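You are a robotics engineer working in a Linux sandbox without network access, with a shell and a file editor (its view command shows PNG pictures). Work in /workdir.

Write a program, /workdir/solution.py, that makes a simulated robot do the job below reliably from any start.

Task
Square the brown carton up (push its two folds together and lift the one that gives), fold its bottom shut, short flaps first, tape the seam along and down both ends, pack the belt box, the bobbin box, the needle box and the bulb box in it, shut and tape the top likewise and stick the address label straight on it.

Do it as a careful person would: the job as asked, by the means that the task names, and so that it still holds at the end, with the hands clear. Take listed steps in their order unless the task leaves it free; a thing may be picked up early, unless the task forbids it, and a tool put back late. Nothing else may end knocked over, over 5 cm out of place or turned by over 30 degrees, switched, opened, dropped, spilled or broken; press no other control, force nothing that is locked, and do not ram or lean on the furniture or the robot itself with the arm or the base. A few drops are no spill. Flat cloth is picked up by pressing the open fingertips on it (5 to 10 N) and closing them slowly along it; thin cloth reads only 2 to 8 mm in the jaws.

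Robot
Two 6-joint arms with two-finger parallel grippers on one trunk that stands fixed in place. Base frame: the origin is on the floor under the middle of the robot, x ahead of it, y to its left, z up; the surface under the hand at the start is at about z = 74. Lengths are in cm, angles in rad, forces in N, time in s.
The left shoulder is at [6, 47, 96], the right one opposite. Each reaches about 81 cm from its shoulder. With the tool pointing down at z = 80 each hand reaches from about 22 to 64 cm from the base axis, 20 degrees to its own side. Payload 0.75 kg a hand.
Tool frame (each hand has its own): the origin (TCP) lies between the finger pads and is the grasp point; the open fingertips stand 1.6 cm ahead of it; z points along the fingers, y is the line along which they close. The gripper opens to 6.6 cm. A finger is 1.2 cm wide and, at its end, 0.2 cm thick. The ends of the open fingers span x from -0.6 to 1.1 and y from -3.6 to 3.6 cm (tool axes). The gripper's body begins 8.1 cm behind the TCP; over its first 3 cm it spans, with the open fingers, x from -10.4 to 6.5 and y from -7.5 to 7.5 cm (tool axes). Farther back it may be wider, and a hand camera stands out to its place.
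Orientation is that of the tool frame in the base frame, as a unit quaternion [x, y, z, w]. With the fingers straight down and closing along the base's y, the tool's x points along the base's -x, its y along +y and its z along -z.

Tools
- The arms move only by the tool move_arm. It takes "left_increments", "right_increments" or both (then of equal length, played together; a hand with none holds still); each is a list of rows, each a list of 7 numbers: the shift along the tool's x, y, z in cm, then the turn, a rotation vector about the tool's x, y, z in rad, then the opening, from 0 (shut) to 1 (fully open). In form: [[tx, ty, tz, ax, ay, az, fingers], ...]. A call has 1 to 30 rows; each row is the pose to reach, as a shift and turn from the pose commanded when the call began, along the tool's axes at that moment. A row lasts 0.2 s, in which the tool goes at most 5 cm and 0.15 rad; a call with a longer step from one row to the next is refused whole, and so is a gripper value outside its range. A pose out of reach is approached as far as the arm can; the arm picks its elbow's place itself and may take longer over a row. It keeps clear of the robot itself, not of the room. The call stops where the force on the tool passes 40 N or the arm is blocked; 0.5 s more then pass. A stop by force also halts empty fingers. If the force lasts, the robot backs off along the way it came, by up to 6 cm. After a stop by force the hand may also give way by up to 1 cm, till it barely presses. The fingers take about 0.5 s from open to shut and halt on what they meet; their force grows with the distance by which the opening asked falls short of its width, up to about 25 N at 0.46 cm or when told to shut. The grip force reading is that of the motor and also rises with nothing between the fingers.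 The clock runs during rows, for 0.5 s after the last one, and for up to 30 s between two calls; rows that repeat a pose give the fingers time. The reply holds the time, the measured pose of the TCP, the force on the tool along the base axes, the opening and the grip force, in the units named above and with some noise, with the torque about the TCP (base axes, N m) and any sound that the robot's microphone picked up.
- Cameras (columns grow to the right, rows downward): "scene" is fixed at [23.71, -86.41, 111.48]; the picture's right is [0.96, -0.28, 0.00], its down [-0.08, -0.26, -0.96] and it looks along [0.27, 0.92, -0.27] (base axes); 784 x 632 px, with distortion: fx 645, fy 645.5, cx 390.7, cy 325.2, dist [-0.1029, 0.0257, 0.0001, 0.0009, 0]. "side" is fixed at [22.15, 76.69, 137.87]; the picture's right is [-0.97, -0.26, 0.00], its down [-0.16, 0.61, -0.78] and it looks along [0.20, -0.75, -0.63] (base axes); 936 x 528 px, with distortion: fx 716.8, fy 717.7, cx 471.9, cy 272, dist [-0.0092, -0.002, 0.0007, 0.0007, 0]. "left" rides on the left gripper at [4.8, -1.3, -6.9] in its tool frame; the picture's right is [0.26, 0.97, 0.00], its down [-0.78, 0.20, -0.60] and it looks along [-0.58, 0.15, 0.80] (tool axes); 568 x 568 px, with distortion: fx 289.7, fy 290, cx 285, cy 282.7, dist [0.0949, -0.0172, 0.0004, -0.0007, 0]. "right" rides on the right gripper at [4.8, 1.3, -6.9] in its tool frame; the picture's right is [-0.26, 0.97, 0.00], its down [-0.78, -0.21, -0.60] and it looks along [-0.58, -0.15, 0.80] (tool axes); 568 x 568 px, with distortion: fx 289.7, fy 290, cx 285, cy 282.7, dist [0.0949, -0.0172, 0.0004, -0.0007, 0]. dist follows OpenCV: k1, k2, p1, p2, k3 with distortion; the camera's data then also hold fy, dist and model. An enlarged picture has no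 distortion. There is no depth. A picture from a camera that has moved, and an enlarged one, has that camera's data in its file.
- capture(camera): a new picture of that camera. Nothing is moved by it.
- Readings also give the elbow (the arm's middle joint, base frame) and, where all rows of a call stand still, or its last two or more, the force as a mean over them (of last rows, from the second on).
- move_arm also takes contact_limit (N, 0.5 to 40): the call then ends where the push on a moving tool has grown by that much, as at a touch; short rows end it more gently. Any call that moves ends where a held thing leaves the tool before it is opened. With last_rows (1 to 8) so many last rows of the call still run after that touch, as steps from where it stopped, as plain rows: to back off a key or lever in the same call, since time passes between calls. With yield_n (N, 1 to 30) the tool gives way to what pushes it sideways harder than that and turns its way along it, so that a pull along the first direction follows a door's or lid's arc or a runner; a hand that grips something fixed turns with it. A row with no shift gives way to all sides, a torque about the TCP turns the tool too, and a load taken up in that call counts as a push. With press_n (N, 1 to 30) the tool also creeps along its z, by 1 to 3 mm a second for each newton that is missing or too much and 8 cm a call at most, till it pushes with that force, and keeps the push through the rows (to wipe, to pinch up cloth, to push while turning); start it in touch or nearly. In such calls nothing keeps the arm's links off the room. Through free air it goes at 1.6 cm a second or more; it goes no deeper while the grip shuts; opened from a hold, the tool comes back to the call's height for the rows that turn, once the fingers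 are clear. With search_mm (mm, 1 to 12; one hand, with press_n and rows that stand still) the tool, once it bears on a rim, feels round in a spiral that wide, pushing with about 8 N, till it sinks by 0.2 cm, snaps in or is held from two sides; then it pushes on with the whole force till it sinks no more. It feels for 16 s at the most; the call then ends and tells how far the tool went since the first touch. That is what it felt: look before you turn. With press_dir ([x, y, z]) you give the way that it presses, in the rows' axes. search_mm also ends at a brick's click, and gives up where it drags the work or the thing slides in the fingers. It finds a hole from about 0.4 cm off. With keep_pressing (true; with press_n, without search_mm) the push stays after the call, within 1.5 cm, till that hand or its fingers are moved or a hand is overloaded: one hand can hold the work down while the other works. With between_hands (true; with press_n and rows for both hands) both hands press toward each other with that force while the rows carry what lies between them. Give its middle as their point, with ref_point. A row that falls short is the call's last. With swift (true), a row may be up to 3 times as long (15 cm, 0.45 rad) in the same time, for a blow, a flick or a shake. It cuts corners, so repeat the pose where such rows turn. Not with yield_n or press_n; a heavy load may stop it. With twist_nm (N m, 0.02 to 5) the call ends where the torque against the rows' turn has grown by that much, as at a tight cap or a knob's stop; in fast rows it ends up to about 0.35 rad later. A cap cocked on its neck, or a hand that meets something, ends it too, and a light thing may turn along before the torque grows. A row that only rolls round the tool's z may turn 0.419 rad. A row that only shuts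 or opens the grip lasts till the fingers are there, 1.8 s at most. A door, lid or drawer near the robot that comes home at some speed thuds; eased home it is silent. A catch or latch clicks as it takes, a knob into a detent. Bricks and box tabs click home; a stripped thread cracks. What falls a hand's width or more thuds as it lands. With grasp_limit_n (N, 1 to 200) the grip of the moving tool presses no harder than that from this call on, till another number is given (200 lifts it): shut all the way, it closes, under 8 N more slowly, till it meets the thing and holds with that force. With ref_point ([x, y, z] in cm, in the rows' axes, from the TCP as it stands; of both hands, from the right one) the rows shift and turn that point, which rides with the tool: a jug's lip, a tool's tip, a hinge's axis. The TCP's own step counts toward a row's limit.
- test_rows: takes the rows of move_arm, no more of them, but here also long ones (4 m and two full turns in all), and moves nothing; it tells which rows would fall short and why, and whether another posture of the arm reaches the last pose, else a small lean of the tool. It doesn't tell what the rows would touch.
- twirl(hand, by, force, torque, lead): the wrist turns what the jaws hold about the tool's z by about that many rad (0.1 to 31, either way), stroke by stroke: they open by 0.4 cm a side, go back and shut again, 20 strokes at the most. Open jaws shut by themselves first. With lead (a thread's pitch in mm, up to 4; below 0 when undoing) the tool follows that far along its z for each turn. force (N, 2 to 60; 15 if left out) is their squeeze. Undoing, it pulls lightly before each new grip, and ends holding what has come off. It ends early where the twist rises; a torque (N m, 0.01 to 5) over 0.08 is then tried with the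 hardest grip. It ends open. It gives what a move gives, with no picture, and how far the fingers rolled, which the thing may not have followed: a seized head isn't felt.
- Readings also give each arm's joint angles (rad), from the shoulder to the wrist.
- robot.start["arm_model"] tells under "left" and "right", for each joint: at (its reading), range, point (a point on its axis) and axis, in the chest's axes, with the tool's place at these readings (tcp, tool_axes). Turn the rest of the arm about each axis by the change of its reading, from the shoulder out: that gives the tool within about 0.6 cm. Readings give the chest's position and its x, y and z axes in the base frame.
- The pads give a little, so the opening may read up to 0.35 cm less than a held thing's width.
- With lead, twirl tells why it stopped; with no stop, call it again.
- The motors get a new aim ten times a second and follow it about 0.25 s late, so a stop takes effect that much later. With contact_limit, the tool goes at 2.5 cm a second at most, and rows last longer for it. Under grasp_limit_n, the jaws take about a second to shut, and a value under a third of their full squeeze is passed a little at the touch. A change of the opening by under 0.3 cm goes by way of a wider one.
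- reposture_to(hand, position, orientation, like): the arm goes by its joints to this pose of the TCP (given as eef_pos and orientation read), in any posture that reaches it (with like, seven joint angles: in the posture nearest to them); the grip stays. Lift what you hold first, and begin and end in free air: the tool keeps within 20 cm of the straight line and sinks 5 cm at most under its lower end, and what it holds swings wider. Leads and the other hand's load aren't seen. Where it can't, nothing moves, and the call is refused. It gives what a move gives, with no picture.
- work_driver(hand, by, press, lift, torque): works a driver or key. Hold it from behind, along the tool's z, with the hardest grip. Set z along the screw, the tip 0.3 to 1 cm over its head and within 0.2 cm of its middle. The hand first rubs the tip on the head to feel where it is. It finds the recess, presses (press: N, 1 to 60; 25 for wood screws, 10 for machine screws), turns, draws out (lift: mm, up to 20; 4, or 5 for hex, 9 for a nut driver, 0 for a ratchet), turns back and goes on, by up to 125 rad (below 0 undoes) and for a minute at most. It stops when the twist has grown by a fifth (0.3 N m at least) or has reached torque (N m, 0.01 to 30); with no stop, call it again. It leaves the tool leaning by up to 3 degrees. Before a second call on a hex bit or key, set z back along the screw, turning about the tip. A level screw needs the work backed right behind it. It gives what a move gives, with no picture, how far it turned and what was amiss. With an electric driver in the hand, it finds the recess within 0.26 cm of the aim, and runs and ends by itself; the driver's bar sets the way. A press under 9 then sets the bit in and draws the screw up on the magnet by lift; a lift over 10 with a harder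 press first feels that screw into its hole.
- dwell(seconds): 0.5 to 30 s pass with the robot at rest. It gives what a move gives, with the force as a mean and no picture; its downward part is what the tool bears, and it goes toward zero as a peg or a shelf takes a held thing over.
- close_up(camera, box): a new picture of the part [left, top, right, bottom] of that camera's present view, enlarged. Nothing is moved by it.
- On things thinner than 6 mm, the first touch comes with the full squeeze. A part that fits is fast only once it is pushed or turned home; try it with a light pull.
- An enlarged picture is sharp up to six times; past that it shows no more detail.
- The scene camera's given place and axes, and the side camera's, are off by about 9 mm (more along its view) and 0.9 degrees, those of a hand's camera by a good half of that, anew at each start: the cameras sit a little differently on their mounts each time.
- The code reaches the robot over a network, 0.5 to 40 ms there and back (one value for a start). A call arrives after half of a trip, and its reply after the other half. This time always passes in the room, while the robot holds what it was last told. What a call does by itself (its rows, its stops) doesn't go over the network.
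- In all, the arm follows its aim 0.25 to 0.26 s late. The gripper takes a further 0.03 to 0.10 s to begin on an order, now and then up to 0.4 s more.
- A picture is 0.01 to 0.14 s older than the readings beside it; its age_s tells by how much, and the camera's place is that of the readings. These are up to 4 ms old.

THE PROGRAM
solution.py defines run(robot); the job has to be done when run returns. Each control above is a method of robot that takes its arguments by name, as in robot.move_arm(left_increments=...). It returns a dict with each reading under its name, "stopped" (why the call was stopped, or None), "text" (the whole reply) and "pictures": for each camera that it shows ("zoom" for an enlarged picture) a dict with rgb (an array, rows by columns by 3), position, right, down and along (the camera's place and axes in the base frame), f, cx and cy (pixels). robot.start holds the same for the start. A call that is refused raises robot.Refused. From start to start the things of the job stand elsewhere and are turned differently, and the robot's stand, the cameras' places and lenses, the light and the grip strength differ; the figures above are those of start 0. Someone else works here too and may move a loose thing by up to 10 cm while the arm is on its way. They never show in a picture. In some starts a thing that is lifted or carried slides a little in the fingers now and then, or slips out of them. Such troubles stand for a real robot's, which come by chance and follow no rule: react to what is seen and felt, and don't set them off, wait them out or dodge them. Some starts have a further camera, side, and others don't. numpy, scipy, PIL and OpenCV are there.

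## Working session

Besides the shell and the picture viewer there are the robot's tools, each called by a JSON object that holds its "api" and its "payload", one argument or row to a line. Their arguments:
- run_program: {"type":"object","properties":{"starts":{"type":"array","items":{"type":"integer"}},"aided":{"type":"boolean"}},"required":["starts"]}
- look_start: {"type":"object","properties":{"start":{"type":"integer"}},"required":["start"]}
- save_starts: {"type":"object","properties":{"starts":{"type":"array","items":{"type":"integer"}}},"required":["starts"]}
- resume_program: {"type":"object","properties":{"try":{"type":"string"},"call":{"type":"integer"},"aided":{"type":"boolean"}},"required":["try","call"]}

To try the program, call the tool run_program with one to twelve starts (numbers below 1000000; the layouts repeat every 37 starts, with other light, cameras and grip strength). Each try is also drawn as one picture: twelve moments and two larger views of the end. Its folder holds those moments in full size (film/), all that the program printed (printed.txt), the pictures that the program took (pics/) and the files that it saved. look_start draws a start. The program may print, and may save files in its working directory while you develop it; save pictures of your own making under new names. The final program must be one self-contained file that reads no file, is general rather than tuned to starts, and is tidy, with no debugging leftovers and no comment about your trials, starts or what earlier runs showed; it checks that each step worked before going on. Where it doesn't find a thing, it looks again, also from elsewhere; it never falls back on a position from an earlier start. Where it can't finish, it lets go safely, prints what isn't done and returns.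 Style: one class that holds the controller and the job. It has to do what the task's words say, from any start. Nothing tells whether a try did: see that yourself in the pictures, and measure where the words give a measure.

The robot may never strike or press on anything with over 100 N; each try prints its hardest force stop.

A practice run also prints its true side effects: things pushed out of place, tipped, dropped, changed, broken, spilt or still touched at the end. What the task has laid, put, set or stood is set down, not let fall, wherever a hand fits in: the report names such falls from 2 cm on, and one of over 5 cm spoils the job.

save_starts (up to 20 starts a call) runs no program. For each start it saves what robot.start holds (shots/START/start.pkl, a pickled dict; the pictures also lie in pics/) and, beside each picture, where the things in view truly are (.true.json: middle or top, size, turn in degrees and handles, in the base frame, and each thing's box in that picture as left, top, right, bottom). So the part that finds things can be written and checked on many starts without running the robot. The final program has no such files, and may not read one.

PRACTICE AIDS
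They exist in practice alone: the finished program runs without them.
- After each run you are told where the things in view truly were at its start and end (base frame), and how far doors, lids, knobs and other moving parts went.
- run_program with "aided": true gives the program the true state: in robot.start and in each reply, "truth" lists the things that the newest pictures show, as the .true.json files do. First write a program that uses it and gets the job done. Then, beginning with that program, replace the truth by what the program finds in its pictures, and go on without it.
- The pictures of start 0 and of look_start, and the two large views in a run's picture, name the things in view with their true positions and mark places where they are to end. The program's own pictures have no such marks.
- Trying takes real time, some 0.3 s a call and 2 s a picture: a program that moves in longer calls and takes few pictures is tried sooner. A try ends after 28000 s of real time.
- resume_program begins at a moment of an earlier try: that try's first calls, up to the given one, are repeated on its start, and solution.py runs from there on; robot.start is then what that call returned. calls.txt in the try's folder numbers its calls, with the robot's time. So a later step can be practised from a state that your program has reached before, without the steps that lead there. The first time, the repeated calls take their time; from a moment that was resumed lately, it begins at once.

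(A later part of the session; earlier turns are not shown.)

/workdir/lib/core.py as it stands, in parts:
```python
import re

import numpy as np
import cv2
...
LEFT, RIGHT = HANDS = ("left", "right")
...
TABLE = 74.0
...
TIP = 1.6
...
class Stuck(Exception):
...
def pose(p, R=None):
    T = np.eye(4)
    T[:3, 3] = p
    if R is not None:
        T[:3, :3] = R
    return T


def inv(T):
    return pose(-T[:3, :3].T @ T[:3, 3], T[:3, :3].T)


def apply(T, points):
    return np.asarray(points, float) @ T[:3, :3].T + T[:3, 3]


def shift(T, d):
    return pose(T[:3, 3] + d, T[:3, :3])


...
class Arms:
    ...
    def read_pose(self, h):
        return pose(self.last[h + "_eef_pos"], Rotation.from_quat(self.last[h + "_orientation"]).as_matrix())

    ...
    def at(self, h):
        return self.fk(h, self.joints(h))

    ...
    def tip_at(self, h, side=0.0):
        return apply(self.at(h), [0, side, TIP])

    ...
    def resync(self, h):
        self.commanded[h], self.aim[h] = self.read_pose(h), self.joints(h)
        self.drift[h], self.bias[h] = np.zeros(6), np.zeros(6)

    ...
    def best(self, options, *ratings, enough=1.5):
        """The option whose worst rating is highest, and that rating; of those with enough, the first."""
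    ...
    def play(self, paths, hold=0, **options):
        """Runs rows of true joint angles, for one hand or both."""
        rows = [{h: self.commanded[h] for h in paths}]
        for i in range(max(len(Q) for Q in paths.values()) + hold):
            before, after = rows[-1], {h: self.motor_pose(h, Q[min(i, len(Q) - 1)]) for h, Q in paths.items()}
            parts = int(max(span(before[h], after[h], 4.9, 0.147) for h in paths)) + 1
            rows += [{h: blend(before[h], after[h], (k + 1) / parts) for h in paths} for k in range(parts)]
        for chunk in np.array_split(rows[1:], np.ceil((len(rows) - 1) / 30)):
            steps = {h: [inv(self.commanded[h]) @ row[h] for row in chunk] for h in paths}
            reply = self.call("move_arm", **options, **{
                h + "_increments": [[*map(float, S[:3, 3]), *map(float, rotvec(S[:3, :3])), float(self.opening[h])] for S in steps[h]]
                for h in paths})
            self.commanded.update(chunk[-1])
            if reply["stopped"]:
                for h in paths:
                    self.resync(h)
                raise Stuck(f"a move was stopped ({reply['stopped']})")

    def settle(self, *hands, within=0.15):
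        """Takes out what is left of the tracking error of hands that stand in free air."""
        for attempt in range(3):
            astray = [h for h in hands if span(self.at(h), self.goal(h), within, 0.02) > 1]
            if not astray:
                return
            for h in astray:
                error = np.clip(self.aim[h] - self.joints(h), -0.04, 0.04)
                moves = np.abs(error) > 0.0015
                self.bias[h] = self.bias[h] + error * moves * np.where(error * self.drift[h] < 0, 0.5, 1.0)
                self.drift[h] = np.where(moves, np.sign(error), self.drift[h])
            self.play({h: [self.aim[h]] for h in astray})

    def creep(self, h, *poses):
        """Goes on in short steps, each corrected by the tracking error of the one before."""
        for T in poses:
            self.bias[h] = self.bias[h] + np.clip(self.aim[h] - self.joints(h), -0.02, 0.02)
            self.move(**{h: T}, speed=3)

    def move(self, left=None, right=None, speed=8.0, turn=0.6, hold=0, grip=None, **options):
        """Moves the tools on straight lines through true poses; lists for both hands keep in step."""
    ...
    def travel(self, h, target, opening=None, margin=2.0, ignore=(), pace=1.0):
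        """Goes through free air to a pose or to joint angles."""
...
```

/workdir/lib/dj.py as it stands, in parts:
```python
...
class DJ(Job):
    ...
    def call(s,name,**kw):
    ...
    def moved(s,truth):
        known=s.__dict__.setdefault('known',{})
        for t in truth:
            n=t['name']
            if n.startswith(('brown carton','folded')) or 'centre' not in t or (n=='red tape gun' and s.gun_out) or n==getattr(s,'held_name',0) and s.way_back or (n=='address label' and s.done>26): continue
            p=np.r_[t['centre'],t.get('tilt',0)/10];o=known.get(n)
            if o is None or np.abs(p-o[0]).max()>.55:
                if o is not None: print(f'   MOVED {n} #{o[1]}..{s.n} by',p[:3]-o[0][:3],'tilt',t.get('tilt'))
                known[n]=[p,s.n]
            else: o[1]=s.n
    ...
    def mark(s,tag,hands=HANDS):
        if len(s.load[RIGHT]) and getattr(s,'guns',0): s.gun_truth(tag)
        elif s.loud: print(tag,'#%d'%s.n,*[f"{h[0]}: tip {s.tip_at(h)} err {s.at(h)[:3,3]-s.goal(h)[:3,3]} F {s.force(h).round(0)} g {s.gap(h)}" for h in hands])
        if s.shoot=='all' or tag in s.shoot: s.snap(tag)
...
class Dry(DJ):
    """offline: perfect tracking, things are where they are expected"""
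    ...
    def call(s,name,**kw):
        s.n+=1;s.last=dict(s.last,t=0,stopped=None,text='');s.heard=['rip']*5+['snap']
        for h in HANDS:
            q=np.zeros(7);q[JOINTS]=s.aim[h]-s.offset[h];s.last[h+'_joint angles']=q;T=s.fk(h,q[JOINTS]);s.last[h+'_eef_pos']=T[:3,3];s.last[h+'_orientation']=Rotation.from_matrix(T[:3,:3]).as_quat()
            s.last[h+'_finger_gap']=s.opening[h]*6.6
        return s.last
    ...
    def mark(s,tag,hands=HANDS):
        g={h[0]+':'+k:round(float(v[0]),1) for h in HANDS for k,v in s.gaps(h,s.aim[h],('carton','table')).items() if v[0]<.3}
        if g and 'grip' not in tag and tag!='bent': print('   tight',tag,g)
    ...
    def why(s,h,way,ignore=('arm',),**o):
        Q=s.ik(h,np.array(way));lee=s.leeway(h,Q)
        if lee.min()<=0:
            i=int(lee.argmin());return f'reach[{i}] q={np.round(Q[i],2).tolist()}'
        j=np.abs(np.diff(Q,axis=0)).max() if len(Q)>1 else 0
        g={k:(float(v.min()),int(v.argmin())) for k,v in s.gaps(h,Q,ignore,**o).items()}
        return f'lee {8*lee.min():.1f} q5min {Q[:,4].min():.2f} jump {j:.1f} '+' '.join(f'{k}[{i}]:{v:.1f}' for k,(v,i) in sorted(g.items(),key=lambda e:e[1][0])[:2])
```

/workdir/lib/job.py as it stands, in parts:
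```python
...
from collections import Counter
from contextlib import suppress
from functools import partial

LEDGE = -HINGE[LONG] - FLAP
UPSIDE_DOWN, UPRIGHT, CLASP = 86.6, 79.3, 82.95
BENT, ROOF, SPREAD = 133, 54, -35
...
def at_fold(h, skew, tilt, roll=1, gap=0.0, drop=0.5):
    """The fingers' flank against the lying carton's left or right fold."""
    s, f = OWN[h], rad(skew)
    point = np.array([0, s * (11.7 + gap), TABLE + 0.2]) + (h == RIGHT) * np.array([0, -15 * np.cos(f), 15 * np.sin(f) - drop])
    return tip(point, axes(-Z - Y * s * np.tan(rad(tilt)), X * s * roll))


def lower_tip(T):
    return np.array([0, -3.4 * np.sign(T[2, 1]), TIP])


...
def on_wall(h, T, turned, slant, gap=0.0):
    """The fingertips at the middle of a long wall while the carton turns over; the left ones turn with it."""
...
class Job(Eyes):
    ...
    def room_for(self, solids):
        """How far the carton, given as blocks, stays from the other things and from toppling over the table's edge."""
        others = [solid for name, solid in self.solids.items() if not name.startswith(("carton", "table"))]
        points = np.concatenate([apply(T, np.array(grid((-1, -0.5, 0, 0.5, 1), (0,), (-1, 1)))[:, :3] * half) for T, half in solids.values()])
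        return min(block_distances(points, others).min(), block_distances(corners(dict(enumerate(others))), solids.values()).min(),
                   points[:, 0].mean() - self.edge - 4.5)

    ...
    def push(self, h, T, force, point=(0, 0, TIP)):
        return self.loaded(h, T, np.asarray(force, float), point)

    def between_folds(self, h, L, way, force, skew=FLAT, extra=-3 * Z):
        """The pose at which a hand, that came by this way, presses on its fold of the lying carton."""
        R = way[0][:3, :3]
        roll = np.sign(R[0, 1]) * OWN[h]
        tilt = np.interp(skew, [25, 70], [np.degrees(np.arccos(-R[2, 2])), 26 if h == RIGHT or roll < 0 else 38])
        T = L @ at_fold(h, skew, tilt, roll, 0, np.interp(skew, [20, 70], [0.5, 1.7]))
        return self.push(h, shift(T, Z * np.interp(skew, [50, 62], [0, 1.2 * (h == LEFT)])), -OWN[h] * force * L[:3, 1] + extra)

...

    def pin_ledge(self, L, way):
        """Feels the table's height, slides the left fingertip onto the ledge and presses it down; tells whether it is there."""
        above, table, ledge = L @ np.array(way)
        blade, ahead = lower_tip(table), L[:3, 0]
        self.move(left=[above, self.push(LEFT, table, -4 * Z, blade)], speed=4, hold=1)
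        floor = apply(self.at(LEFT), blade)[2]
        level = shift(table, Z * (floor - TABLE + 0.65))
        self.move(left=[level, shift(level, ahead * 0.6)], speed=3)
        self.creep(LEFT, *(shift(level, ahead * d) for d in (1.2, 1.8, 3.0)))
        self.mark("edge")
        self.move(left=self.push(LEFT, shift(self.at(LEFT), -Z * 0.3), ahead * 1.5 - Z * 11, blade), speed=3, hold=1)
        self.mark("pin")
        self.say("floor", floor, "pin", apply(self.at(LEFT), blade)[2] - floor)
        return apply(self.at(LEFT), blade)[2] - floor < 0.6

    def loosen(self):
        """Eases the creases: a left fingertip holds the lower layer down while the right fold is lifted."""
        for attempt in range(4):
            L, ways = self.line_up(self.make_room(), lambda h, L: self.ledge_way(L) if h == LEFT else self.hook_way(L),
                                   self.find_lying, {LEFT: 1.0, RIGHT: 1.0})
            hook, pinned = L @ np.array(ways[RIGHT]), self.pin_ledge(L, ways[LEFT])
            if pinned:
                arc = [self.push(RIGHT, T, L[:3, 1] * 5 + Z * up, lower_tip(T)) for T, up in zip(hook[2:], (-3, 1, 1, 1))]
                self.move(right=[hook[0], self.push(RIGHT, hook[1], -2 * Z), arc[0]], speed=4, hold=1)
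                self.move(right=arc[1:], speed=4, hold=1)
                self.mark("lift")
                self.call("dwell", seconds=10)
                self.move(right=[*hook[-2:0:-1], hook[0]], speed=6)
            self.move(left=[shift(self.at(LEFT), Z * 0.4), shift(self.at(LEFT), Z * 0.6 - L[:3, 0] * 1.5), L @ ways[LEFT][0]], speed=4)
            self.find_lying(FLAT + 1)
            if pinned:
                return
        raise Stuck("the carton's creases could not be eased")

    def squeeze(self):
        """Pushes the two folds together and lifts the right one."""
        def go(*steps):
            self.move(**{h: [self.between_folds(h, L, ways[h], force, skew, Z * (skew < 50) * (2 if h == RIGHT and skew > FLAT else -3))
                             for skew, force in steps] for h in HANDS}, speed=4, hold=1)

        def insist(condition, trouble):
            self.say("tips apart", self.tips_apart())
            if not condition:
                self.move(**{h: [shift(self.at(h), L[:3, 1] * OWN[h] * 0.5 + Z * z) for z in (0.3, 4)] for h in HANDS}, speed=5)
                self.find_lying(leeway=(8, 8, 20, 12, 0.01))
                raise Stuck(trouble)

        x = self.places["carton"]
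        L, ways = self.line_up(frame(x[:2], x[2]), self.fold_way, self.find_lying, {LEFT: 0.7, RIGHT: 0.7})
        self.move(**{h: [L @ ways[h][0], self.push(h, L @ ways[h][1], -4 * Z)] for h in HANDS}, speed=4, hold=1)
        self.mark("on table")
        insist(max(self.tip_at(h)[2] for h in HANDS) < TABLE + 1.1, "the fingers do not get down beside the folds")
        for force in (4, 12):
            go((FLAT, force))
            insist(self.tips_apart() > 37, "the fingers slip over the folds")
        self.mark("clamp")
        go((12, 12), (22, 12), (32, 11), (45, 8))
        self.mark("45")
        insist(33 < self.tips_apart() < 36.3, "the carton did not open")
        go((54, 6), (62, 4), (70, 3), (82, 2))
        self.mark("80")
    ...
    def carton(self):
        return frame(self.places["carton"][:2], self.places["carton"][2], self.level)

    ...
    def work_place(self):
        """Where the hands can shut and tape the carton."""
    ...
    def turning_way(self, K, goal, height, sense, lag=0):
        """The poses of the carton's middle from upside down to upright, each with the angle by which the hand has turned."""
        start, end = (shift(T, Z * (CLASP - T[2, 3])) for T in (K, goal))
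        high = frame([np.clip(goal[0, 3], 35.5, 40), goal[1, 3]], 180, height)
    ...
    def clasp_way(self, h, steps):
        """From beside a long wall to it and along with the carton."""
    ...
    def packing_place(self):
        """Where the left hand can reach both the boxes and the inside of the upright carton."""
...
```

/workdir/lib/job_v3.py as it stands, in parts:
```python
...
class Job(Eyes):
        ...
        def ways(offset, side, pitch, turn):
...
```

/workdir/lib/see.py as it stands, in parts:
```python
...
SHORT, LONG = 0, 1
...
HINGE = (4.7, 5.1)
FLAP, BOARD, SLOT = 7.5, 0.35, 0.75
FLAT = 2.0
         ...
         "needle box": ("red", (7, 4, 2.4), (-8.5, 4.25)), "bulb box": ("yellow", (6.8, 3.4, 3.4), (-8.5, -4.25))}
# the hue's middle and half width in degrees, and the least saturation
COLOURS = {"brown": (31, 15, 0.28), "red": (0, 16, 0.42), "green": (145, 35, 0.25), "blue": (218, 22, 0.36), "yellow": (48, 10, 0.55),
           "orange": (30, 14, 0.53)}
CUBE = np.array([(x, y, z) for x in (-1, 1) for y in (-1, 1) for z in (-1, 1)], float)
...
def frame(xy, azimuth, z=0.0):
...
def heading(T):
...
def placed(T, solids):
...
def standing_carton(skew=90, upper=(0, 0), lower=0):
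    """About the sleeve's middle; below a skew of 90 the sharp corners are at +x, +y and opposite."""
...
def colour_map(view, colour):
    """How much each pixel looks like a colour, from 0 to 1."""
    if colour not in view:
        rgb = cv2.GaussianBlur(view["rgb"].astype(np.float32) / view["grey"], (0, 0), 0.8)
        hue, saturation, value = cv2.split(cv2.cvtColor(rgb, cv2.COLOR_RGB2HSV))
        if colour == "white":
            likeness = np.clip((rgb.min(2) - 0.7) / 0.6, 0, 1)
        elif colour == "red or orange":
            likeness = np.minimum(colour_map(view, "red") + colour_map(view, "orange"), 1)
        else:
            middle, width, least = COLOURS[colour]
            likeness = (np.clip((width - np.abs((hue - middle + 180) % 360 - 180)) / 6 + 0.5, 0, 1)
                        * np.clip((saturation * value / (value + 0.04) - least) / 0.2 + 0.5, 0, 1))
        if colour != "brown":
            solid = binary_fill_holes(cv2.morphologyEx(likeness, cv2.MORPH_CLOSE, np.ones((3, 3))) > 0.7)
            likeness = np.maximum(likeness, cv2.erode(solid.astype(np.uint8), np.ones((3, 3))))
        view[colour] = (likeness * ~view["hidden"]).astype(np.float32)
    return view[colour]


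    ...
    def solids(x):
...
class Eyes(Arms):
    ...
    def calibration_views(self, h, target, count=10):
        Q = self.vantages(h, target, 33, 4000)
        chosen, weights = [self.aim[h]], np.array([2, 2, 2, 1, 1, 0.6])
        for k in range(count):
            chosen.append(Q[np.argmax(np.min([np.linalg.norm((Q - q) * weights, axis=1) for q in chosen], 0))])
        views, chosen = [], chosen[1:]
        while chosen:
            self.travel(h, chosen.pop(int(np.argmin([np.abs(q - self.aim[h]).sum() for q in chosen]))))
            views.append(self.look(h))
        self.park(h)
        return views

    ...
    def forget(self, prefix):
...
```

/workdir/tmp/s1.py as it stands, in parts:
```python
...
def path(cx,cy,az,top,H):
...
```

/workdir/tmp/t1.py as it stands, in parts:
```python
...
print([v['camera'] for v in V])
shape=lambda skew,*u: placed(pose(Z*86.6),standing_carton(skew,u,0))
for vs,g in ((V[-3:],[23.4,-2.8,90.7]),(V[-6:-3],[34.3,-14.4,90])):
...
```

View /workdir/tmp/m.png

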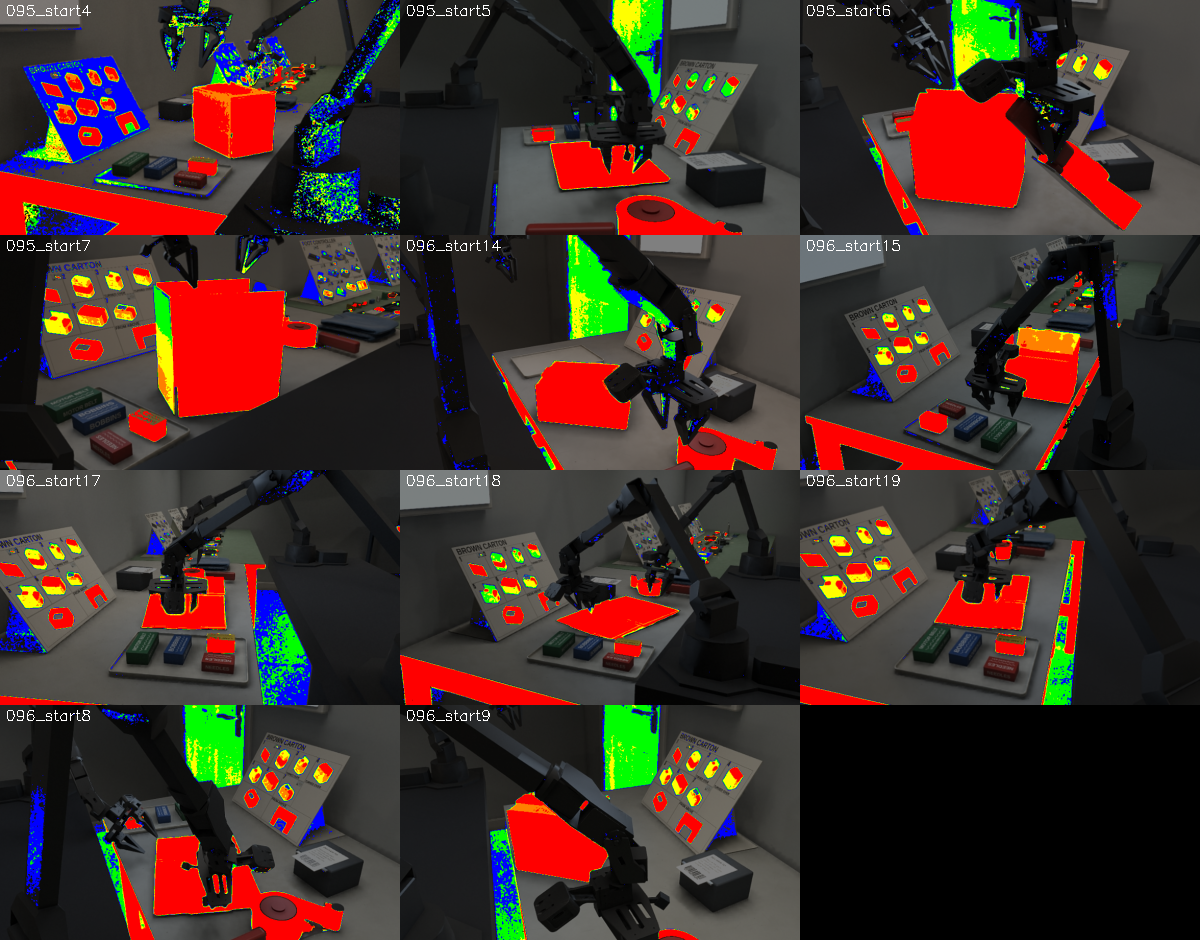

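```bash
cd /workdir; python - <<'E'
p='lib/see.py';s=open(p).read()
s=s.replace('''# the hue's middle and half width in degrees, and the least saturation
COLOURS = {"brown": (31, 15, 0.28), "red": (0, 16, 0.42), "green": (145, 35, 0.25), "blue": (218, 22, 0.36), "yellow": (48, 10, 0.55),
           "orange": (30, 14, 0.53)}''','''# the hue's middle and half width in degrees, and the saturations at which a colour begins, prevails and is full
COLOURS = {"brown": (31, 15, 0.12, 0.2, 0.38), "red": (0, 16, 0.32, 0.42, 0.52), "green": (145, 35, 0.15, 0.25, 0.35),
           "blue": (218, 22, 0.26, 0.36, 0.46), "yellow": (48, 10, 0.45, 0.55, 0.65), "orange": (30, 14, 0.43, 0.53, 0.63)}''')
s=s.replace('''            middle, width, least = COLOURS[colour]
''','''            middle, width, *levels = COLOURS[colour]
''').replace('''* np.clip((saturation * value / (value + 0.04) - least) / 0.2 + 0.5, 0, 1))''','''* np.interp(saturation * value / (value + 0.04), levels, (0, 0.5, 1)).astype(np.float32))''')
open(p,'w').write(s)

p='lib/core.py';s=open(p).read()
s=s.replace('''                raise Stuck(f"a move was stopped ({reply['stopped']})")
''','''                raise Stuck(f"a move was stopped ({reply['stopped']})")
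            for h in paths:
                if f"{h} hand out of reach" in reply["text"]:
                    self.anchor(h)

    def anchor(self, h):
        """After a row has fallen short, gives the robot a pose to hold that is known here too."""
        for T in (self.commanded[h], self.read_pose(h)):
            with suppress(self.robot.Refused):
                self.call("reposture_to", hand=h, position=T[:3, 3].tolist(), orientation=Rotation.from_matrix(T[:3, :3]).as_quat().tolist(),
                          like=list(self.last[h + "_joint angles"]))
                if T is self.commanded[h]:
                    return
                break
        self.resync(h)
        raise Stuck(f"the {h} arm cannot take a pose")
''').replace('import re\n','import re\nfrom contextlib import suppress\n')
open(p,'w').write(s)

p='lib/see.py';s=open(p).read()
s=s.replace('''            self.travel(h, chosen.pop(int(np.argmin([np.abs(q - self.aim[h]).sum() for q in chosen]))))
''','''            with suppress(Stuck):
                self.travel(h, chosen.pop(int(np.argmin([np.abs(q - self.aim[h]).sum() for q in chosen]))))
''')
open(p,'w').write(s)

p='lib/job.py';s=open(p).read()
s=s.replace('from contextlib import suppress\n','')
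old=s[s.index("    def pin_ledge(self"):s.index("        self.mark(\"edge\")")]
new='''    def touch_table(self, h, above, table, point=(0, 0, TIP)):
        """Sets a fingertip down on the table, and tells by how much that is higher than at the given pose."""
        self.move(**{h: [above, self.push(h, table, -4 * Z, point)]}, speed=4, hold=1)
        return apply(self.at(h), point)[2] - apply(table, point)[2]

    def skim(self, h, level, direction, *distances):
        """Leads a fingertip along just over the table; one that leans would jam if it slid on it."""
        self.move(**{h: level}, speed=3)
        self.creep(h, *(shift(level, direction * d) for d in distances))

    def pin_ledge(self, L, way):
        """Slides the left fingertip onto the ledge and presses it down; tells whether it is there."""
        above, table, ledge = L @ np.array(way)
        blade, ahead = lower_tip(table), L[:3, 0]
        floor = TABLE + self.touch_table(LEFT, above, table, blade)
        self.skim(LEFT, shift(table, Z * (floor - TABLE + 0.65)), ahead, 0.6, 1.2, 1.8, 3.0)
'''
s=s.replace(old,new)
s=s.replace('''                arc = [self.push(RIGHT, T, L[:3, 1] * 5 + Z * up, lower_tip(T)) for T, up in zip(hook[2:], (-3, 1, 1, 1))]
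                self.move(right=[hook[0], self.push(RIGHT, hook[1], -2 * Z), arc[0]], speed=4, hold=1)
                self.move(right=arc[1:], speed=4, hold=1)
''','''                rise = Z * (self.touch_table(RIGHT, *hook[:2], lower_tip(hook[1])) + 0.3)
                self.skim(RIGHT, shift(hook[1], rise), L[:3, 1], 0.4, 0.9, 1.4)
                self.mark("hooked")
                arc = zip([shift(hook[2], rise), *hook[3:]], (-0.5, 1, 1, 1))
                self.move(right=[self.push(RIGHT, T, L[:3, 1] * 5 + Z * up, lower_tip(T)) for T, up in arc], speed=4, hold=1)
''')
old=s[s.index("        def go(*steps):"):s.index("        def insist(")]
new='''        def go(*steps):
            self.move(**{h: [self.between_folds(h, L, ways[h], force, skew, Z * np.interp(skew, [FLAT, 12, 45, 54], lifts))
                             for skew, force in steps] for h, lifts in ((LEFT, (-7, -7, -4, 0)), (RIGHT, (-1, 2, 2, 0)))}, speed=4, hold=1)

'''
s=s.replace(old,new)
old=s[s.index("        self.move(**{h: [L @ ways[h][0], self.push(h, L @ ways[h][1], -4 * Z)] for h in HANDS}"):s.index("        for force in (4, 12):")]
new='''        rises = {h: self.touch_table(h, *L @ np.array(ways[h])) for h in HANDS}
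        self.mark("on table")
        insist(max(rises.values()) < 0.9, "the fingers do not get down beside the folds")
        slack = apply(inv(L), self.tip_at(LEFT))[1] - FOLD
        self.skim(RIGHT, shift(L @ ways[RIGHT][1], Z * (rises[RIGHT] + 0.3)), L[:3, 1], *np.linspace(0.4, 1.2 + slack, 3))
        self.mark("skimmed")
        L = L @ pose([0, slack, rises[LEFT] / 2])
'''
s=s.replace(old,new)
s=s.replace("point = np.array([0, s * (11.7 + gap), TABLE + 0.2])","point = np.array([0, s * (FOLD + gap), TABLE + 0.2])")
s=s.replace("LEDGE = -HINGE[LONG] - FLAP\n","LEDGE, FOLD = -HINGE[LONG] - FLAP, 11.7\n")
open(p,'w').write(s)

p='lib/dj.py';s=open(p).read()
s=s.replace("if n.startswith(('brown carton','folded'))","if n.startswith(('brown carton','folded'))")
open(p,'w').write(s)
E
python tmp/t1.py; grep -n "folded" lib/dj.py | cut -c1-120; grep -E "096_start(8|9|18|19)/" runs/states.txt | cut -d, -f1 | sed 's/.*runs.//' | tr '\n' ' '
```

```text
['left', 'right', 'scene', 'left', 'right', 'scene', 'left', 'right']
[ 34.4 -14.7  91.5  45.2   6.   -4.1  -0.1  -0.8] 0.2905576229095459
   [23.9 -4.6 92.1 37.4] [[65, 92], [104, 193], [72, 153]]
   [ 34.4 -14.7  91.5  45.3] [[46, 94], [40, 71], [87, 102]]
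   [34.9 -2.  83.4 49.6] [[27, 126], [8, 28], [60, 98]]
   [ 34.4 -14.7  91.5  45.2] [[41, 91], [35, 66], [102, 110]]
[-0.87, 0.54, 0.6]
[ 34.4 -15.   92.1  45.7   1.3  -2.6  -0.6   0.8] 0.28130030632019043
   [ 34.4 -15.   92.1  45.7] [[42, 86], [108, 196], [111, 126]]
   [23.5 -3.  91.  37.8] [[110, 145], [39, 77], [125, 147]]
   [ 34.4 -15.   92.2  45.7] [[40, 85], [100, 182], [102, 116]]
   [ 37.3 -24.9 101.4  46.4] [[21, 72], [46, 96], [7, 40]]
[0.09, -1.01, 0.09]
47:            if n.startswith(('brown carton','folded')) or 'centre' not in t or (n=='red tape gun' and s.gun_out) or n
096_start9/s59.pkl" 096_start19/s61.pkl" 096_start8/s61.pkl" 096_start9/s99.pkl" 096_start18/s56.pkl" 096_start19/s106.pkl" 096_start9/s125.pkl" 096_start18/s104.pkl" 096_start9/s147.pkl" 096_start19/s171.pkl" 096_start9/s169.pkl" 096_start18/s178.pkl" 096_start9/s214.pkl" 096_start19/s236.pkl" 096_start9/s227.pkl" 096_start9/s244.pkl" 096_start9/s257.pkl" 096_start9/s269.pkl" 096_start19/s319.pkl" 096_start18/s294.pkl" 096_start19/s347.pkl" 096_start9/s324.pkl" 096_start19/s375.pkl" 096_start9/s339.pkl" 096_start9/s350.pkl" 096_start18/s372.pkl" 
```

```bash
cd /workdir; sed -i "s/^shape=lambda/[v.pop('brown',0) for v in V]\nshape=lambda/" tmp/t1.py; python tmp/t1.py; cat > tmp/t3.py <<'E'
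import sys; sys.path.insert(0,'/workdir/lib')
from dj import *
c=Dry('runs/096_start9/s350.pkl');c.loud=True
K=c.carton();print(K[:3,3],heading(K),c.edge,{n:s[0][:3,3] for n,s in c.solids.items() if n in('tray','feeder','gun handle','card') or 'box' in n})
goal=c.packing_place();parts=placed(pose(Z*(UPSIDE_DOWN-CLASP)),standing_carton(90,(90,90)))
for turn in ((91,1),(91,-1),(94,1),(94,-1),(97,1),(97,-1)):
    w=c.turning_way(K,goal,*turn);print(turn,round(min(c.room_for(placed(T,parts)) for T,a in w[1:]),1))
    for h in HANDS:
        way,room=c.clasp_way(h,w);print('   ',h,round(room,1),c.why(h,way,('arm','carton'),opening=float(h==LEFT)))
E
python tmp/t3.py; grep -v MOVED runs/096_start9/log.txt | tail -22 | cut -c1-200
```

```text
['left', 'right', 'scene', 'left', 'right', 'scene', 'left', 'right']
[ 34.3 -14.8  91.8  45.4   4.2  -2.6  -0.2  -0.6] 0.3298482894897461
   [23.8 -4.5 92.3 37.2] [[56, 92], [90, 190], [30, 119]]
   [ 34.3 -14.8  91.8  45.4] [[75, 92], [61, 66], [97, 105]]
   [34.7 -2.7 84.6 48.9] [[32, 120], [10, 30], [57, 88]]
   [ 34.3 -14.8  91.8  45.4] [[74, 90], [61, 66], [96, 104]]
[1.57, 1.57]
[ 34.4 -14.8  92.   46.4   0.9  -1.2   0.5  -0.9] 0.32996153831481934
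   [ 34.4 -14.8  92.   46.4] [[75, 86], [155, 194], [110, 113]]
   [ 34.4 -14.8  92.   46.4] [[75, 86], [155, 194], [110, 113]]
   [ 37.7 -25.5 103.2  46.7] [[57, 107], [44, 89], [2, 42]]
   [23.3 -2.4 89.5 39.6] [[89, 146], [11, 87], [73, 92]]
[0.92, 0.92]
[ 37.3 -11.2  86.6] 139.2850588064771 23.038256391999212 {'card': array([86.5, -2.9, 74. ]), 'belt box': array([55. , 14.3, 76. ]), 'bobbin box': array([46.5, 13.9, 75.8]), 'needle box': array([36.3, 18.6, 75.7]), 'bulb box': array([36.3, 10. , 76.2]), 'tray': array([44.8, 14.3, 74. ]), 'feeder': array([ 67.7, -36.1,  77.7]), 'gun handle': array([ 34.8, -56.7,  76.4])}
   pack at [32. -8.] 175.0 0.8
(91, 1) 1.7
    left -99.0 reach[0] q=[0.64, nan, nan, nan, nan, nan]
    right 1.5 lee 2.1 q5min 0.73 jump 0.2 platform[0]:4.4 table[20]:8.2
(91, -1) 1.7
    left -99.0 reach[0] q=[0.64, nan, nan, nan, nan, nan]
    right 1.5 lee 2.1 q5min 0.73 jump 0.2 platform[0]:4.4 table[20]:8.2
(94, 1) 1.7
    left -99.0 reach[0] q=[0.64, nan, nan, nan, nan, nan]
    right 1.5 lee 2.1 q5min 0.73 jump 0.2 platform[0]:4.4 table[20]:8.2
(94, -1) 1.7
    left -99.0 reach[0] q=[0.64, nan, nan, nan, nan, nan]
    right 1.5 lee 2.1 q5min 0.73 jump 0.2 platform[0]:4.4 table[20]:8.2
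(97, 1) 1.7
    left -99.0 reach[0] q=[0.64, nan, nan, nan, nan, nan]
    right 1.5 lee 2.1 q5min 0.73 jump 0.3 platform[0]:4.4 table[20]:8.2
(97, -1) 1.7
    left -99.0 reach[0] q=[0.64, nan, nan, nan, nan, nan]
    right 1.5 lee 2.1 q5min 0.73 jump 0.3 platform[0]:4.4 table[20]:8.2
   T laid [32.7, -16.5, 86.6]y-36.0t90 bbf:91 btf:2 fbf:91 lbf:96 rbf:96 rw:90
== 12 put the tape gun back #339
   standing [ 37.3 -11.2 139.3  89.9  90.   90.   90.   90. ]
== 13 check the bottom's tape #350
   pack at [32. -8.] 175.0 0.84
Could not turn the carton over: the hands have no room to work.
   at 350 ['turn_over:785', 'line_up:223']
   T trouble [32.7, -16.5, 86.6]y-36.0t90 bbf:91 fbf:91 lbf:96 rbf:96 rw:90
   pack at [32. -8.] 175.0 0.84
Could not turn the carton over: the hands have no room to work.
   at 358 ['turn_over:785', 'line_up:223']
   T trouble [32.7, -16.5, 86.6]y-36.0t90 bbf:91 fbf:91 lbf:96 rbf:96 rw:90
   pack at [32. -8.] 175.0 0.84
Could not turn the carton over: the hands have no room to work.
   at 365 ['turn_over:785', 'line_up:223']
   T trouble [32.7, -16.5, 86.6]y-36.0t90 bbf:91 fbf:91 lbf:96 rbf:96 rw:90
   pack at [32. -8.] 175.0 0.84
Could not turn the carton over: the hands have no room to work.
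   at 372 ['turn_over:785', 'line_up:223']
   T trouble [32.7, -16.5, 86.6]y-36.0t90 bbf:91 fbf:91 lbf:96 rbf:96 rw:90
Not done: turn the carton over; spread its flaps; pack the belt box; pack the bobbin box; pack the needle box; pack the bulb box; move the carton to shut its top; fold the short top flaps; fold the lo
real 1873s
```

```bash
cd /workdir; cat > tmp/t3.py <<'E'
import sys; sys.path.insert(0,'/workdir/lib')
from dj import *
c=Dry('runs/096_start9/s350.pkl');c.loud=True
K=c.carton();goal=frame((32,-8),175,UPRIGHT);h=LEFT
for turn in ((91,1),(91,-1)):
    steps=c.turning_way(K,goal,*turn)
    for slant in (-34,-12,0,12,24,34,45,55):
        way=[on_wall(h, *steps[0], slant, 2.5)] + [on_wall(h, T, a, slant) for T, a in steps] + [on_wall(h, *steps[-1], slant, 2.5)]
        Q=c.ik(h,np.array(way));d=np.linalg.norm(np.array(way)[:,:3,3]-HAND_LENGTH*np.array(way)[:,:3,2]-c.shoulder[h],axis=1)
        print(turn,slant,d[:4],c.why(h,way,('arm','carton'),opening=1.0))
E
python tmp/t3.py; grep -h -E "^   turn |pack at|work at|^   T (clasped|turned|down)" runs/096_start1[1456]/log.txt | cut -c1-150
```

```text
(91, 1) -34 [69.  68.9 68.8 61.6] reach[0] q=[0.65, nan, nan, nan, nan, nan]
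(91, 1) -12 [64.5 64.4 64.4 57.4] reach[0] q=[0.64, nan, nan, nan, nan, nan]
(91, 1) 0 [61.9 61.8 61.8 54.8] reach[0] q=[0.64, nan, nan, nan, nan, nan]
(91, 1) 12 [59.3 59.1 59.2 52.2] lee 0.2 q5min 0.37 jump 0.7 belt box[0]:2.5 bobbin box[1]:3.9
(91, 1) 24 [56.8 56.6 56.6 49.7] reach[21] q=[0.85, 0.49, 2.09, 2.24, 0.57, -3.13]
(91, 1) 34 [54.9 54.7 54.7 47.8] reach[17] q=[0.92, 0.33, 2.01, 2.37, 0.34, 3.05]
(91, 1) 45 [53.1 52.9 52.8 45.9] reach[6] q=[1.0, 0.39, 2.12, 3.09, 0.65, -1.09]
(91, 1) 55 [51.8 51.7 51.4 44.5] reach[6] q=[1.02, 0.44, 2.14, -3.11, 0.81, -1.3]
(91, -1) -34 [69.  68.9 68.8 61.6] reach[0] q=[0.65, nan, nan, nan, nan, nan]
(91, -1) -12 [64.5 64.4 64.4 57.4] reach[0] q=[0.64, nan, nan, nan, nan, nan]
(91, -1) 0 [61.9 61.8 61.8 54.8] reach[0] q=[0.64, nan, nan, nan, nan, nan]
(91, -1) 12 [59.3 59.1 59.2 52.2] lee 0.2 q5min 0.37 jump 5.5 belt box[0]:2.5 bobbin box[1]:3.9
(91, -1) 24 [56.8 56.6 56.6 49.7] reach[21] q=[0.85, 0.49, 2.09, 2.24, 0.57, -3.13]
(91, -1) 34 [54.9 54.7 54.7 47.8] reach[17] q=[0.92, 0.33, 2.01, 2.37, 0.34, 3.05]
(91, -1) 45 [53.1 52.9 52.8 45.9] reach[16] q=[1.0, 0.39, 2.12, 3.09, 0.65, 2.05]
(91, -1) 55 [51.8 51.7 51.4 44.5] reach[16] q=[1.02, 0.44, 2.14, -3.11, 0.81, 1.84]
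   work at [ 37.5 -11. ] 147.0 1.3
   work at [ 37.5 -11. ] 147.0 1.3
   pack at [36. -2.] -175.0 1.0
   turn 91 1
   T clasped [33.4, -15.7, 86.7]y-38.0t89 bbf:90 fbf:90 lbf:93 rbf:95 rw:89
   T turned [36.1, -9.1, 87.8]y-179.0t88 bbf:90 fbf:90 lbf:92 rbf:93 rw:89
   turn [ 0.1 -0.5 -0.9 -0.2 -0.1 -0.4] [[50 50]]
   T down [37.0, -9.0, 79.5]y-174.0t87 bbf:90 fbf:90 lbf:91 rbf:92 rw:89
   work at [ 37.5 -11. ] 141.0 1.3
   work at [ 37.5 -11. ] 147.0 1.3
   pack at [36. -2.] -175.0 1.0
   turn 91 1
   T clasped [32.4, -15.7, 86.8]y-38.0t88 bbf:91 fbf:91 lbf:95 rbf:96 rw:90
   T turned [36.2, -9.6, 87.6]y-180.0t91 bbf:90 fbf:90 lbf:94 rbf:94 rw:90
   turn [ 0.3 -0.  -0.2 -1.2  0.6  1.4] [[72 73]]
   T down [36.8, -9.5, 79.2]y-175.0t90 bbf:90 fbf:90 lbf:93 rbf:93 rw:90
   work at [ 39. -11.] 147.0 1.3
   work at [ 37.5 -11. ] 144.0 1.3
   pack at [36. -2.] -175.0 1.0
   turn 91 1
   T clasped [33.5, -15.6, 86.8]y-40.0t89 bbf:91 fbf:91 lbf:95 rbf:95 rw:90
   T turned [36.7, -9.2, 89.2]y-180.0t94 bbf:90 fbf:90 lbf:93 rbf:94 rw:90
   turn [ 0.3 -0.2 -0.8  2.1  0.8  0.8] [[79 86]]
   T down [37.1, -9.3, 80.4]y-175.0t92 bbf:90 fbf:90 lbf:93 rbf:94 rw:90
   work at [37.5 -6.5] 141.0 1.3
```

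```bash
cd /workdir; grep MOVED runs/09[56]*/log.txt | grep -v -E 't-shirt' | python -c "
import sys,re
for l in sys.stdin:
    v=[float(x) for x in re.search(r'by \[(.*)\]',l).group(1).split()]
    if (v[0]**2+v[1]**2)**.5>2.5 and not ('box' in l and abs(v[1])>12): print(l[5:120],end='')
" | head -30; ls runs/096_start14; cat runs/096_start14/printed.txt | head -30 | cut -c1-200
```

```text
096_start14/log.txt:   MOVED bulb box #545..548 by [8.4 1.1 0. ] tilt 0
096_start14/log.txt:   MOVED belt box #594..601 by [  0.7 -11.    0. ] tilt 8
096_start14/log.txt:   MOVED bobbin box #594..601 by [ 2.1 -6.3  0. ] tilt 8
096_start14/log.txt:   MOVED needle box #594..601 by [ 2.4 -8.5  0. ] tilt 1
096_start14/log.txt:   MOVED bulb box #594..601 by [ 2.3 -8.5  0. ] tilt 1
096_start15/log.txt:   MOVED belt box #548..552 by [  1.9 -11.2   0. ] tilt 9
096_start15/log.txt:   MOVED bobbin box #548..552 by [ 2.8 -7.   0. ] tilt 8
096_start15/log.txt:   MOVED needle box #548..552 by [ 3.1 -9.1  0. ] tilt 3
096_start15/log.txt:   MOVED bulb box #548..552 by [ 3. -9.  0.] tilt 3
096_start16/log.txt:   MOVED belt box #486..490 by [ 0.9 -6.3  0. ] tilt 7
096_start16/log.txt:   MOVED bobbin box #486..490 by [ 2.2 -1.9  0. ] tilt 9
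096_start16/log.txt:   MOVED needle box #486..490 by [ 2.4 -4.1 -0.1] tilt 2
096_start16/log.txt:   MOVED bulb box #486..490 by [ 2.1 -4.   0. ] tilt 2
096_start18/log.txt:   MOVED belt box #177..185 by [ 2.4 -1.6  0. ] tilt 0
096_start18/log.txt:   MOVED bobbin box #177..185 by [ 1.8 -1.9  0. ] tilt 0
096_start18/log.txt:   MOVED needle box #177..185 by [ 2.4 -1.9  0. ] tilt 0
096_start18/log.txt:   MOVED bulb box #177..185 by [ 2.5 -1.9  0. ] tilt 0
096_start18/log.txt:   MOVED order tray #112..185 by [ 2.4 -1.7  0. ] tilt 0
calls.txt
film
film.png
log.txt
pics
printed.txt
s1003.pkl
s1016.pkl
s1047.pkl
s1057.pkl
s1110.pkl
s1123.pkl
s1134.pkl
s1151.pkl
s1171.pkl
s1189.pkl
s131.pkl
s158.pkl
s179.pkl
s201.pkl
s238.pkl
s252.pkl
s265.pkl
s279.pkl
s289.pkl
s359.pkl
s371.pkl
s382.pkl
s406.pkl
s431.pkl
s463.pkl
s490.pkl
s540.pkl
s586.pkl
s61.pkl
s644.pkl
s657.pkl
s673.pkl
s685.pkl
s696.pkl
s751.pkl
s764.pkl
s795.pkl
s804.pkl
s858.pkl
s871.pkl
s902.pkl
s913.pkl
sheet.jpg
snap_01.jpg
snap_02.jpg
snap_03.jpg
snap_04.jpg
snap_05.jpg
snap_06.jpg
snap_07.jpg
snap_08.jpg
snap_09.jpg
snap_10.jpg
snap_100.jpg
snap_101.jpg
snap_102.jpg
snap_103.jpg
snap_104.jpg
snap_105.jpg
snap_106.jpg
snap_107.jpg
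snap_108.jpg
snap_109.jpg
snap_11.jpg
snap_110.jpg
snap_111.jpg
snap_112.jpg
snap_113.jpg
snap_114.jpg
snap_115.jpg
snap_116.jpg
snap_117.jpg
snap_118.jpg
snap_119.jpg
snap_12.jpg
snap_120.jpg
snap_121.jpg
snap_122.jpg
snap_123.jpg
snap_124.jpg
snap_125.jpg
snap_126.jpg
snap_127.jpg
snap_128.jpg
snap_129.jpg
snap_13.jpg
snap_130.jpg
snap_131.jpg
snap_132.jpg
snap_133.jpg
snap_134.jpg
snap_135.jpg
snap_136.jpg
snap_137.jpg
snap_138.jpg
snap_139.jpg
snap_14.jpg
snap_140.jpg
snap_141.jpg
snap_142.jpg
snap_143.jpg
snap_144.jpg
snap_145.jpg
snap_15.jpg
snap_16.jpg
snap_17.jpg
snap_18.jpg
snap_19.jpg
snap_20.jpg
snap_21.jpg
snap_22.jpg
snap_23.jpg
snap_24.jpg
snap_25.jpg
snap_26.jpg
snap_27.jpg
snap_28.jpg
snap_29.jpg
snap_30.jpg
snap_31.jpg
snap_32.jpg
snap_33.jpg
snap_34.jpg
snap_35.jpg
snap_36.jpg
snap_37.jpg
snap_38.jpg
snap_39.jpg
snap_40.jpg
snap_41.jpg
snap_42.jpg
snap_43.jpg
snap_44.jpg
snap_45.jpg
snap_46.jpg
snap_47.jpg
snap_48.jpg
snap_49.jpg
snap_50.jpg
snap_51.jpg
snap_52.jpg
snap_53.jpg
snap_54.jpg
snap_55.jpg
snap_56.jpg
snap_57.jpg
snap_58.jpg
snap_59.jpg
snap_60.jpg
snap_61.jpg
snap_62.jpg
snap_63.jpg
snap_64.jpg
snap_65.jpg
snap_66.jpg
snap_67.jpg
snap_68.jpg
snap_69.jpg
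snap_70.jpg
snap_71.jpg
snap_72.jpg
snap_73.jpg
snap_74.jpg
snap_75.jpg
snap_76.jpg
snap_77.jpg
snap_78.jpg
snap_79.jpg
snap_80.jpg
snap_81.jpg
snap_82.jpg
snap_83.jpg
snap_84.jpg
snap_85.jpg
snap_86.jpg
snap_87.jpg
snap_88.jpg
snap_89.jpg
snap_90.jpg
snap_91.jpg
snap_92.jpg
snap_93.jpg
snap_94.jpg
snap_95.jpg
snap_96.jpg
snap_97.jpg
snap_98.jpg
snap_99.jpg
solution.py
trouble_1029.pkl
trouble_507.pkl
trouble_777.pkl
trouble_884.pkl
   no rips at 0 (12.549999999999999, -0.4, 57, -6.5)
   no rips at 0.9 (12.549999999999999, -0.4, 57, -6.5)
Could not pack the needle box: a move was stopped (stopped in row 4 (left hand): the held thing left the tool; the commanded pose is now the measured one).
   at 506 ['pack_box:886', 'move:412', 'play:369']
   bare left 0.0 [1.3]
Could not check the top's tape: a stretch of the seam is bare.
   at 776 ['check_tape:734']
   bare left 0.0 [1.3]
Could not check the top's tape: a stretch of the seam is bare.
   at 883 ['check_tape:734']
   no rips at 0 (12.549999999999999, -0.4, 57, -6.5)
   no rips at 0.9 (12.549999999999999, -0.4, 57, -6.5)
   no rips at -0.9 (12.549999999999999, -0.4, 57, -6.5)
   no rips at 1.7 (12.549999999999999, -0.4, 57, -6.5)
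   no rips at -1.7 (12.549999999999999, -0.4, 57, -6.5)
   bare left 0.0 [1.3]
Could not check the top's tape: a stretch of the seam is bare.
   at 1028 ['check_tape:734']
   label off by [-0.2 -0.1] 0.55
The carton is packed, taped and labelled.
real 3376s
```

```bash
cd /workdir; cat > tmp/t4.py <<'E'
import sys; sys.path.insert(0,'/workdir/lib')
from dj import *
for p in sorted(glob.glob('tmp/surveys/*.pkl'))[int(sys.argv[1])::2]:
    c=Dry(p);c.places['carton']=np.array([38,-3,70,90.]);c.upper=(0,0);c.forget('carton')
    W=c.work_place();goal=c.packing_place();parts=placed(pose(Z*(UPSIDE_DOWN-CLASP)),standing_carton(90,(90,90)))
    def plan(K,goals):
        return c.best([(g,hh,s) for g in goals for hh in (91,94,97) for s in (1,-1)],lambda o: min(c.room_for(placed(T,parts)) for T,a in c.turning_way(K,*o)[1:])-.5,*[lambda o,h=h:c.clasp_way(h,c.turning_way(K,*o))[1] for h in HANDS],enough=1)[1]
    alt=[goal]+[frame(xy,180,UPRIGHT) for xy in ((36,-2),(38,-6),(37,2),(39,-9))]
    Ks=[W@frame((0,0),t) for t in (0,-5,-9)]+[shift(W@frame((0,0),-9),[1,-1,0])]
    print(p[-6:-4],W[:2,3],round(heading(W)),goal[:2,3],round(heading(goal)),np.array([plan(K,[goal]) for K in Ks]),np.array([plan(K,alt) for K in Ks]),flush=True)
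E
export OMP_NUM_THREADS=1; (timeout 500 python tmp/t4.py 0 > tmp/a0.txt &  timeout 500 python tmp/t4.py 1 > tmp/a1.txt; wait); cat tmp/a0.txt tmp/a1.txt | sort
```

```text
00 [ 37.5 -11. ] 147 [36. -2.] -175 [  1.    0.3 -99.  -99. ] [  1.    0.4   0.4 -99. ]
01 [ 37.5 -11. ] 147 [36. -2.] -175 [  1.    0.3 -99.  -99. ] [  1.    0.4   0.4 -99. ]
02 [ 37.5 -11. ] 147 [34. -6.] -175 [  1.    0.3 -99.  -99. ] [  1.    0.4   0.4 -99. ]
03 [ 37.5 -11. ] 147 [38. -2.] -175 [  0.2   0.2 -99.  -99. ] [  1.    0.4   0.4 -99. ]
04 [ 37.5 -12.5] 144 [34. -6.] 175 [  0.2 -99.  -99.  -99. ] [  0.4 -99.  -99.  -99. ]
05 [ 37.5 -11. ] 147 [36. -2.] -175 [  1.    0.3 -99.  -99. ] [  1.    0.4   0.4 -99. ]
06 [ 37.5 -11. ] 147 [36. -2.] -175 [  1.    0.3 -99.  -99. ] [  1.    0.4   0.4 -99. ]
07 [ 37.5 -12.5] 147 [34. -6.] 175 [  0.8 -99.  -99.  -99. ] [  0.8   0.4 -99.  -99. ]
08 [ 37.5 -11. ] 147 [36. -2.] -175 [  1.    0.3 -99.  -99. ] [  1.    0.4   0.4 -99. ]
09 [ 33.  -15.5] 138 [32. -8.] 175 [-99. -99. -99. -99.] [  0.4 -99.  -99.  -99. ]
10 [ 37.5 -11. ] 147 [36. -2.] -175 [  1.    0.3 -99.  -99. ] [  1.    0.4   0.4 -99. ]
11 [ 37.5 -11. ] 147 [36. -2.] -175 [  1.    0.3 -99.  -99. ] [  1.    0.4   0.4 -99. ]
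12 [ 37.5 -11. ] 147 [36. -2.] -175 [  1.    0.3 -99.  -99. ] [  1.    0.4   0.4 -99. ]
13 [ 37.5 -11. ] 147 [36. -2.] -175 [  1.    0.3 -99.  -99. ] [  1.    0.4   0.4 -99. ]
14 [ 37.5 -11. ] 147 [36. -2.] -175 [  1.    0.3 -99.  -99. ] [  1.    0.4   0.4 -99. ]
15 [ 37.5 -11. ] 147 [36. -2.] -175 [  1.    0.3 -99.  -99. ] [  1.    0.4   0.4 -99. ]
16 [ 37.5 -11. ] 144 [36. -2.] -175 [  0.6 -99.  -99.  -99. ] [  0.6   0.4 -99.  -99. ]
17 [ 37.5 -11. ] 147 [36. -2.] -175 [ -0.4  -0.4 -99.  -99. ] [  1.    0.4   0.4 -99. ]
18 [36.  -9.5] 147 [36. -2.] -175 [  1.    1.    0.3 -99. ] [1.  1.  0.4 0.2]
19 [ 37.5 -11. ] 147 [36. -4.] -175 [  1.    0.3 -99.  -99. ] [  1.    0.4   0.4 -99. ]
20 [ 37.5 -12.5] 147 [34. -6.] 175 [  0.8 -99.  -99.  -99. ] [  0.8   0.4 -99.  -99. ]
21 [ 37.5 -11. ] 147 [36. -2.] -175 [ -0.5  -0.5 -99.  -99. ] [  1.    0.4   0.4 -99. ]
22 [ 37.5 -11. ] 147 [36. -2.] -175 [  0.6   0.3 -99.  -99. ] [  1.    0.4   0.4 -99. ]
23 [ 37.5 -11. ] 147 [36. -2.] -175 [  1.    0.3 -99.  -99. ] [  1.    0.4   0.4 -99. ]
24 [ 37.5 -11. ] 147 [36. -2.] -175 [  1.    0.3 -99.  -99. ] [  1.    0.4   0.4 -99. ]
25 [ 37.5 -11. ] 147 [36. -2.] -175 [  1.    0.3 -99.  -99. ] [  1.    0.4   0.4 -99. ]
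26 [ 37.5 -11. ] 147 [36. -2.] -175 [ -0.4  -0.4 -99.  -99. ] [  1.    0.4   0.4 -99. ]
27 [ 37.5 -11. ] 144 [36. -4.] -175 [  0.6 -99.  -99.  -99. ] [  0.6   0.4 -99.  -99. ]
28 [ 37.5 -11. ] 147 [36. -2.] -175 [  1.    0.3 -99.  -99. ] [  1.    0.4   0.4 -99. ]
29 [ 37.5 -11. ] 147 [36. -2.] -175 [  1.    0.3 -99.  -99. ] [  1.    0.4   0.4 -99. ]
30 [ 37.5 -12.5] 147 [34. -6.] 175 [  0.8 -99.  -99.  -99. ] [  0.8   0.4 -99.  -99. ]
31 [ 37.5 -11. ] 147 [36. -2.] -175 [  0.   0. -99. -99.] [  1.    0.4   0.4 -99. ]
32 [ 37.5 -11. ] 147 [36. -2.] -175 [  1.    0.3 -99.  -99. ] [  1.    0.4   0.4 -99. ]
33 [ 37.5 -11. ] 147 [36. -2.] -175 [  1.    0.3 -99.  -99. ] [  1.    0.4   0.4 -99. ]
34 [ 37.5 -11. ] 147 [36. -2.] -175 [  1.    0.3 -99.  -99. ] [  1.    0.4   0.4 -99. ]
35 [ 37.5 -11. ] 147 [36. -2.] -175 [  1.    0.3 -99.  -99. ] [  1.    0.4   0.4 -99. ]
36 [ 37.5 -11. ] 147 [36. -4.] -175 [  1.    0.3 -99.  -99. ] [  1.    0.4   0.4 -99. ]
```

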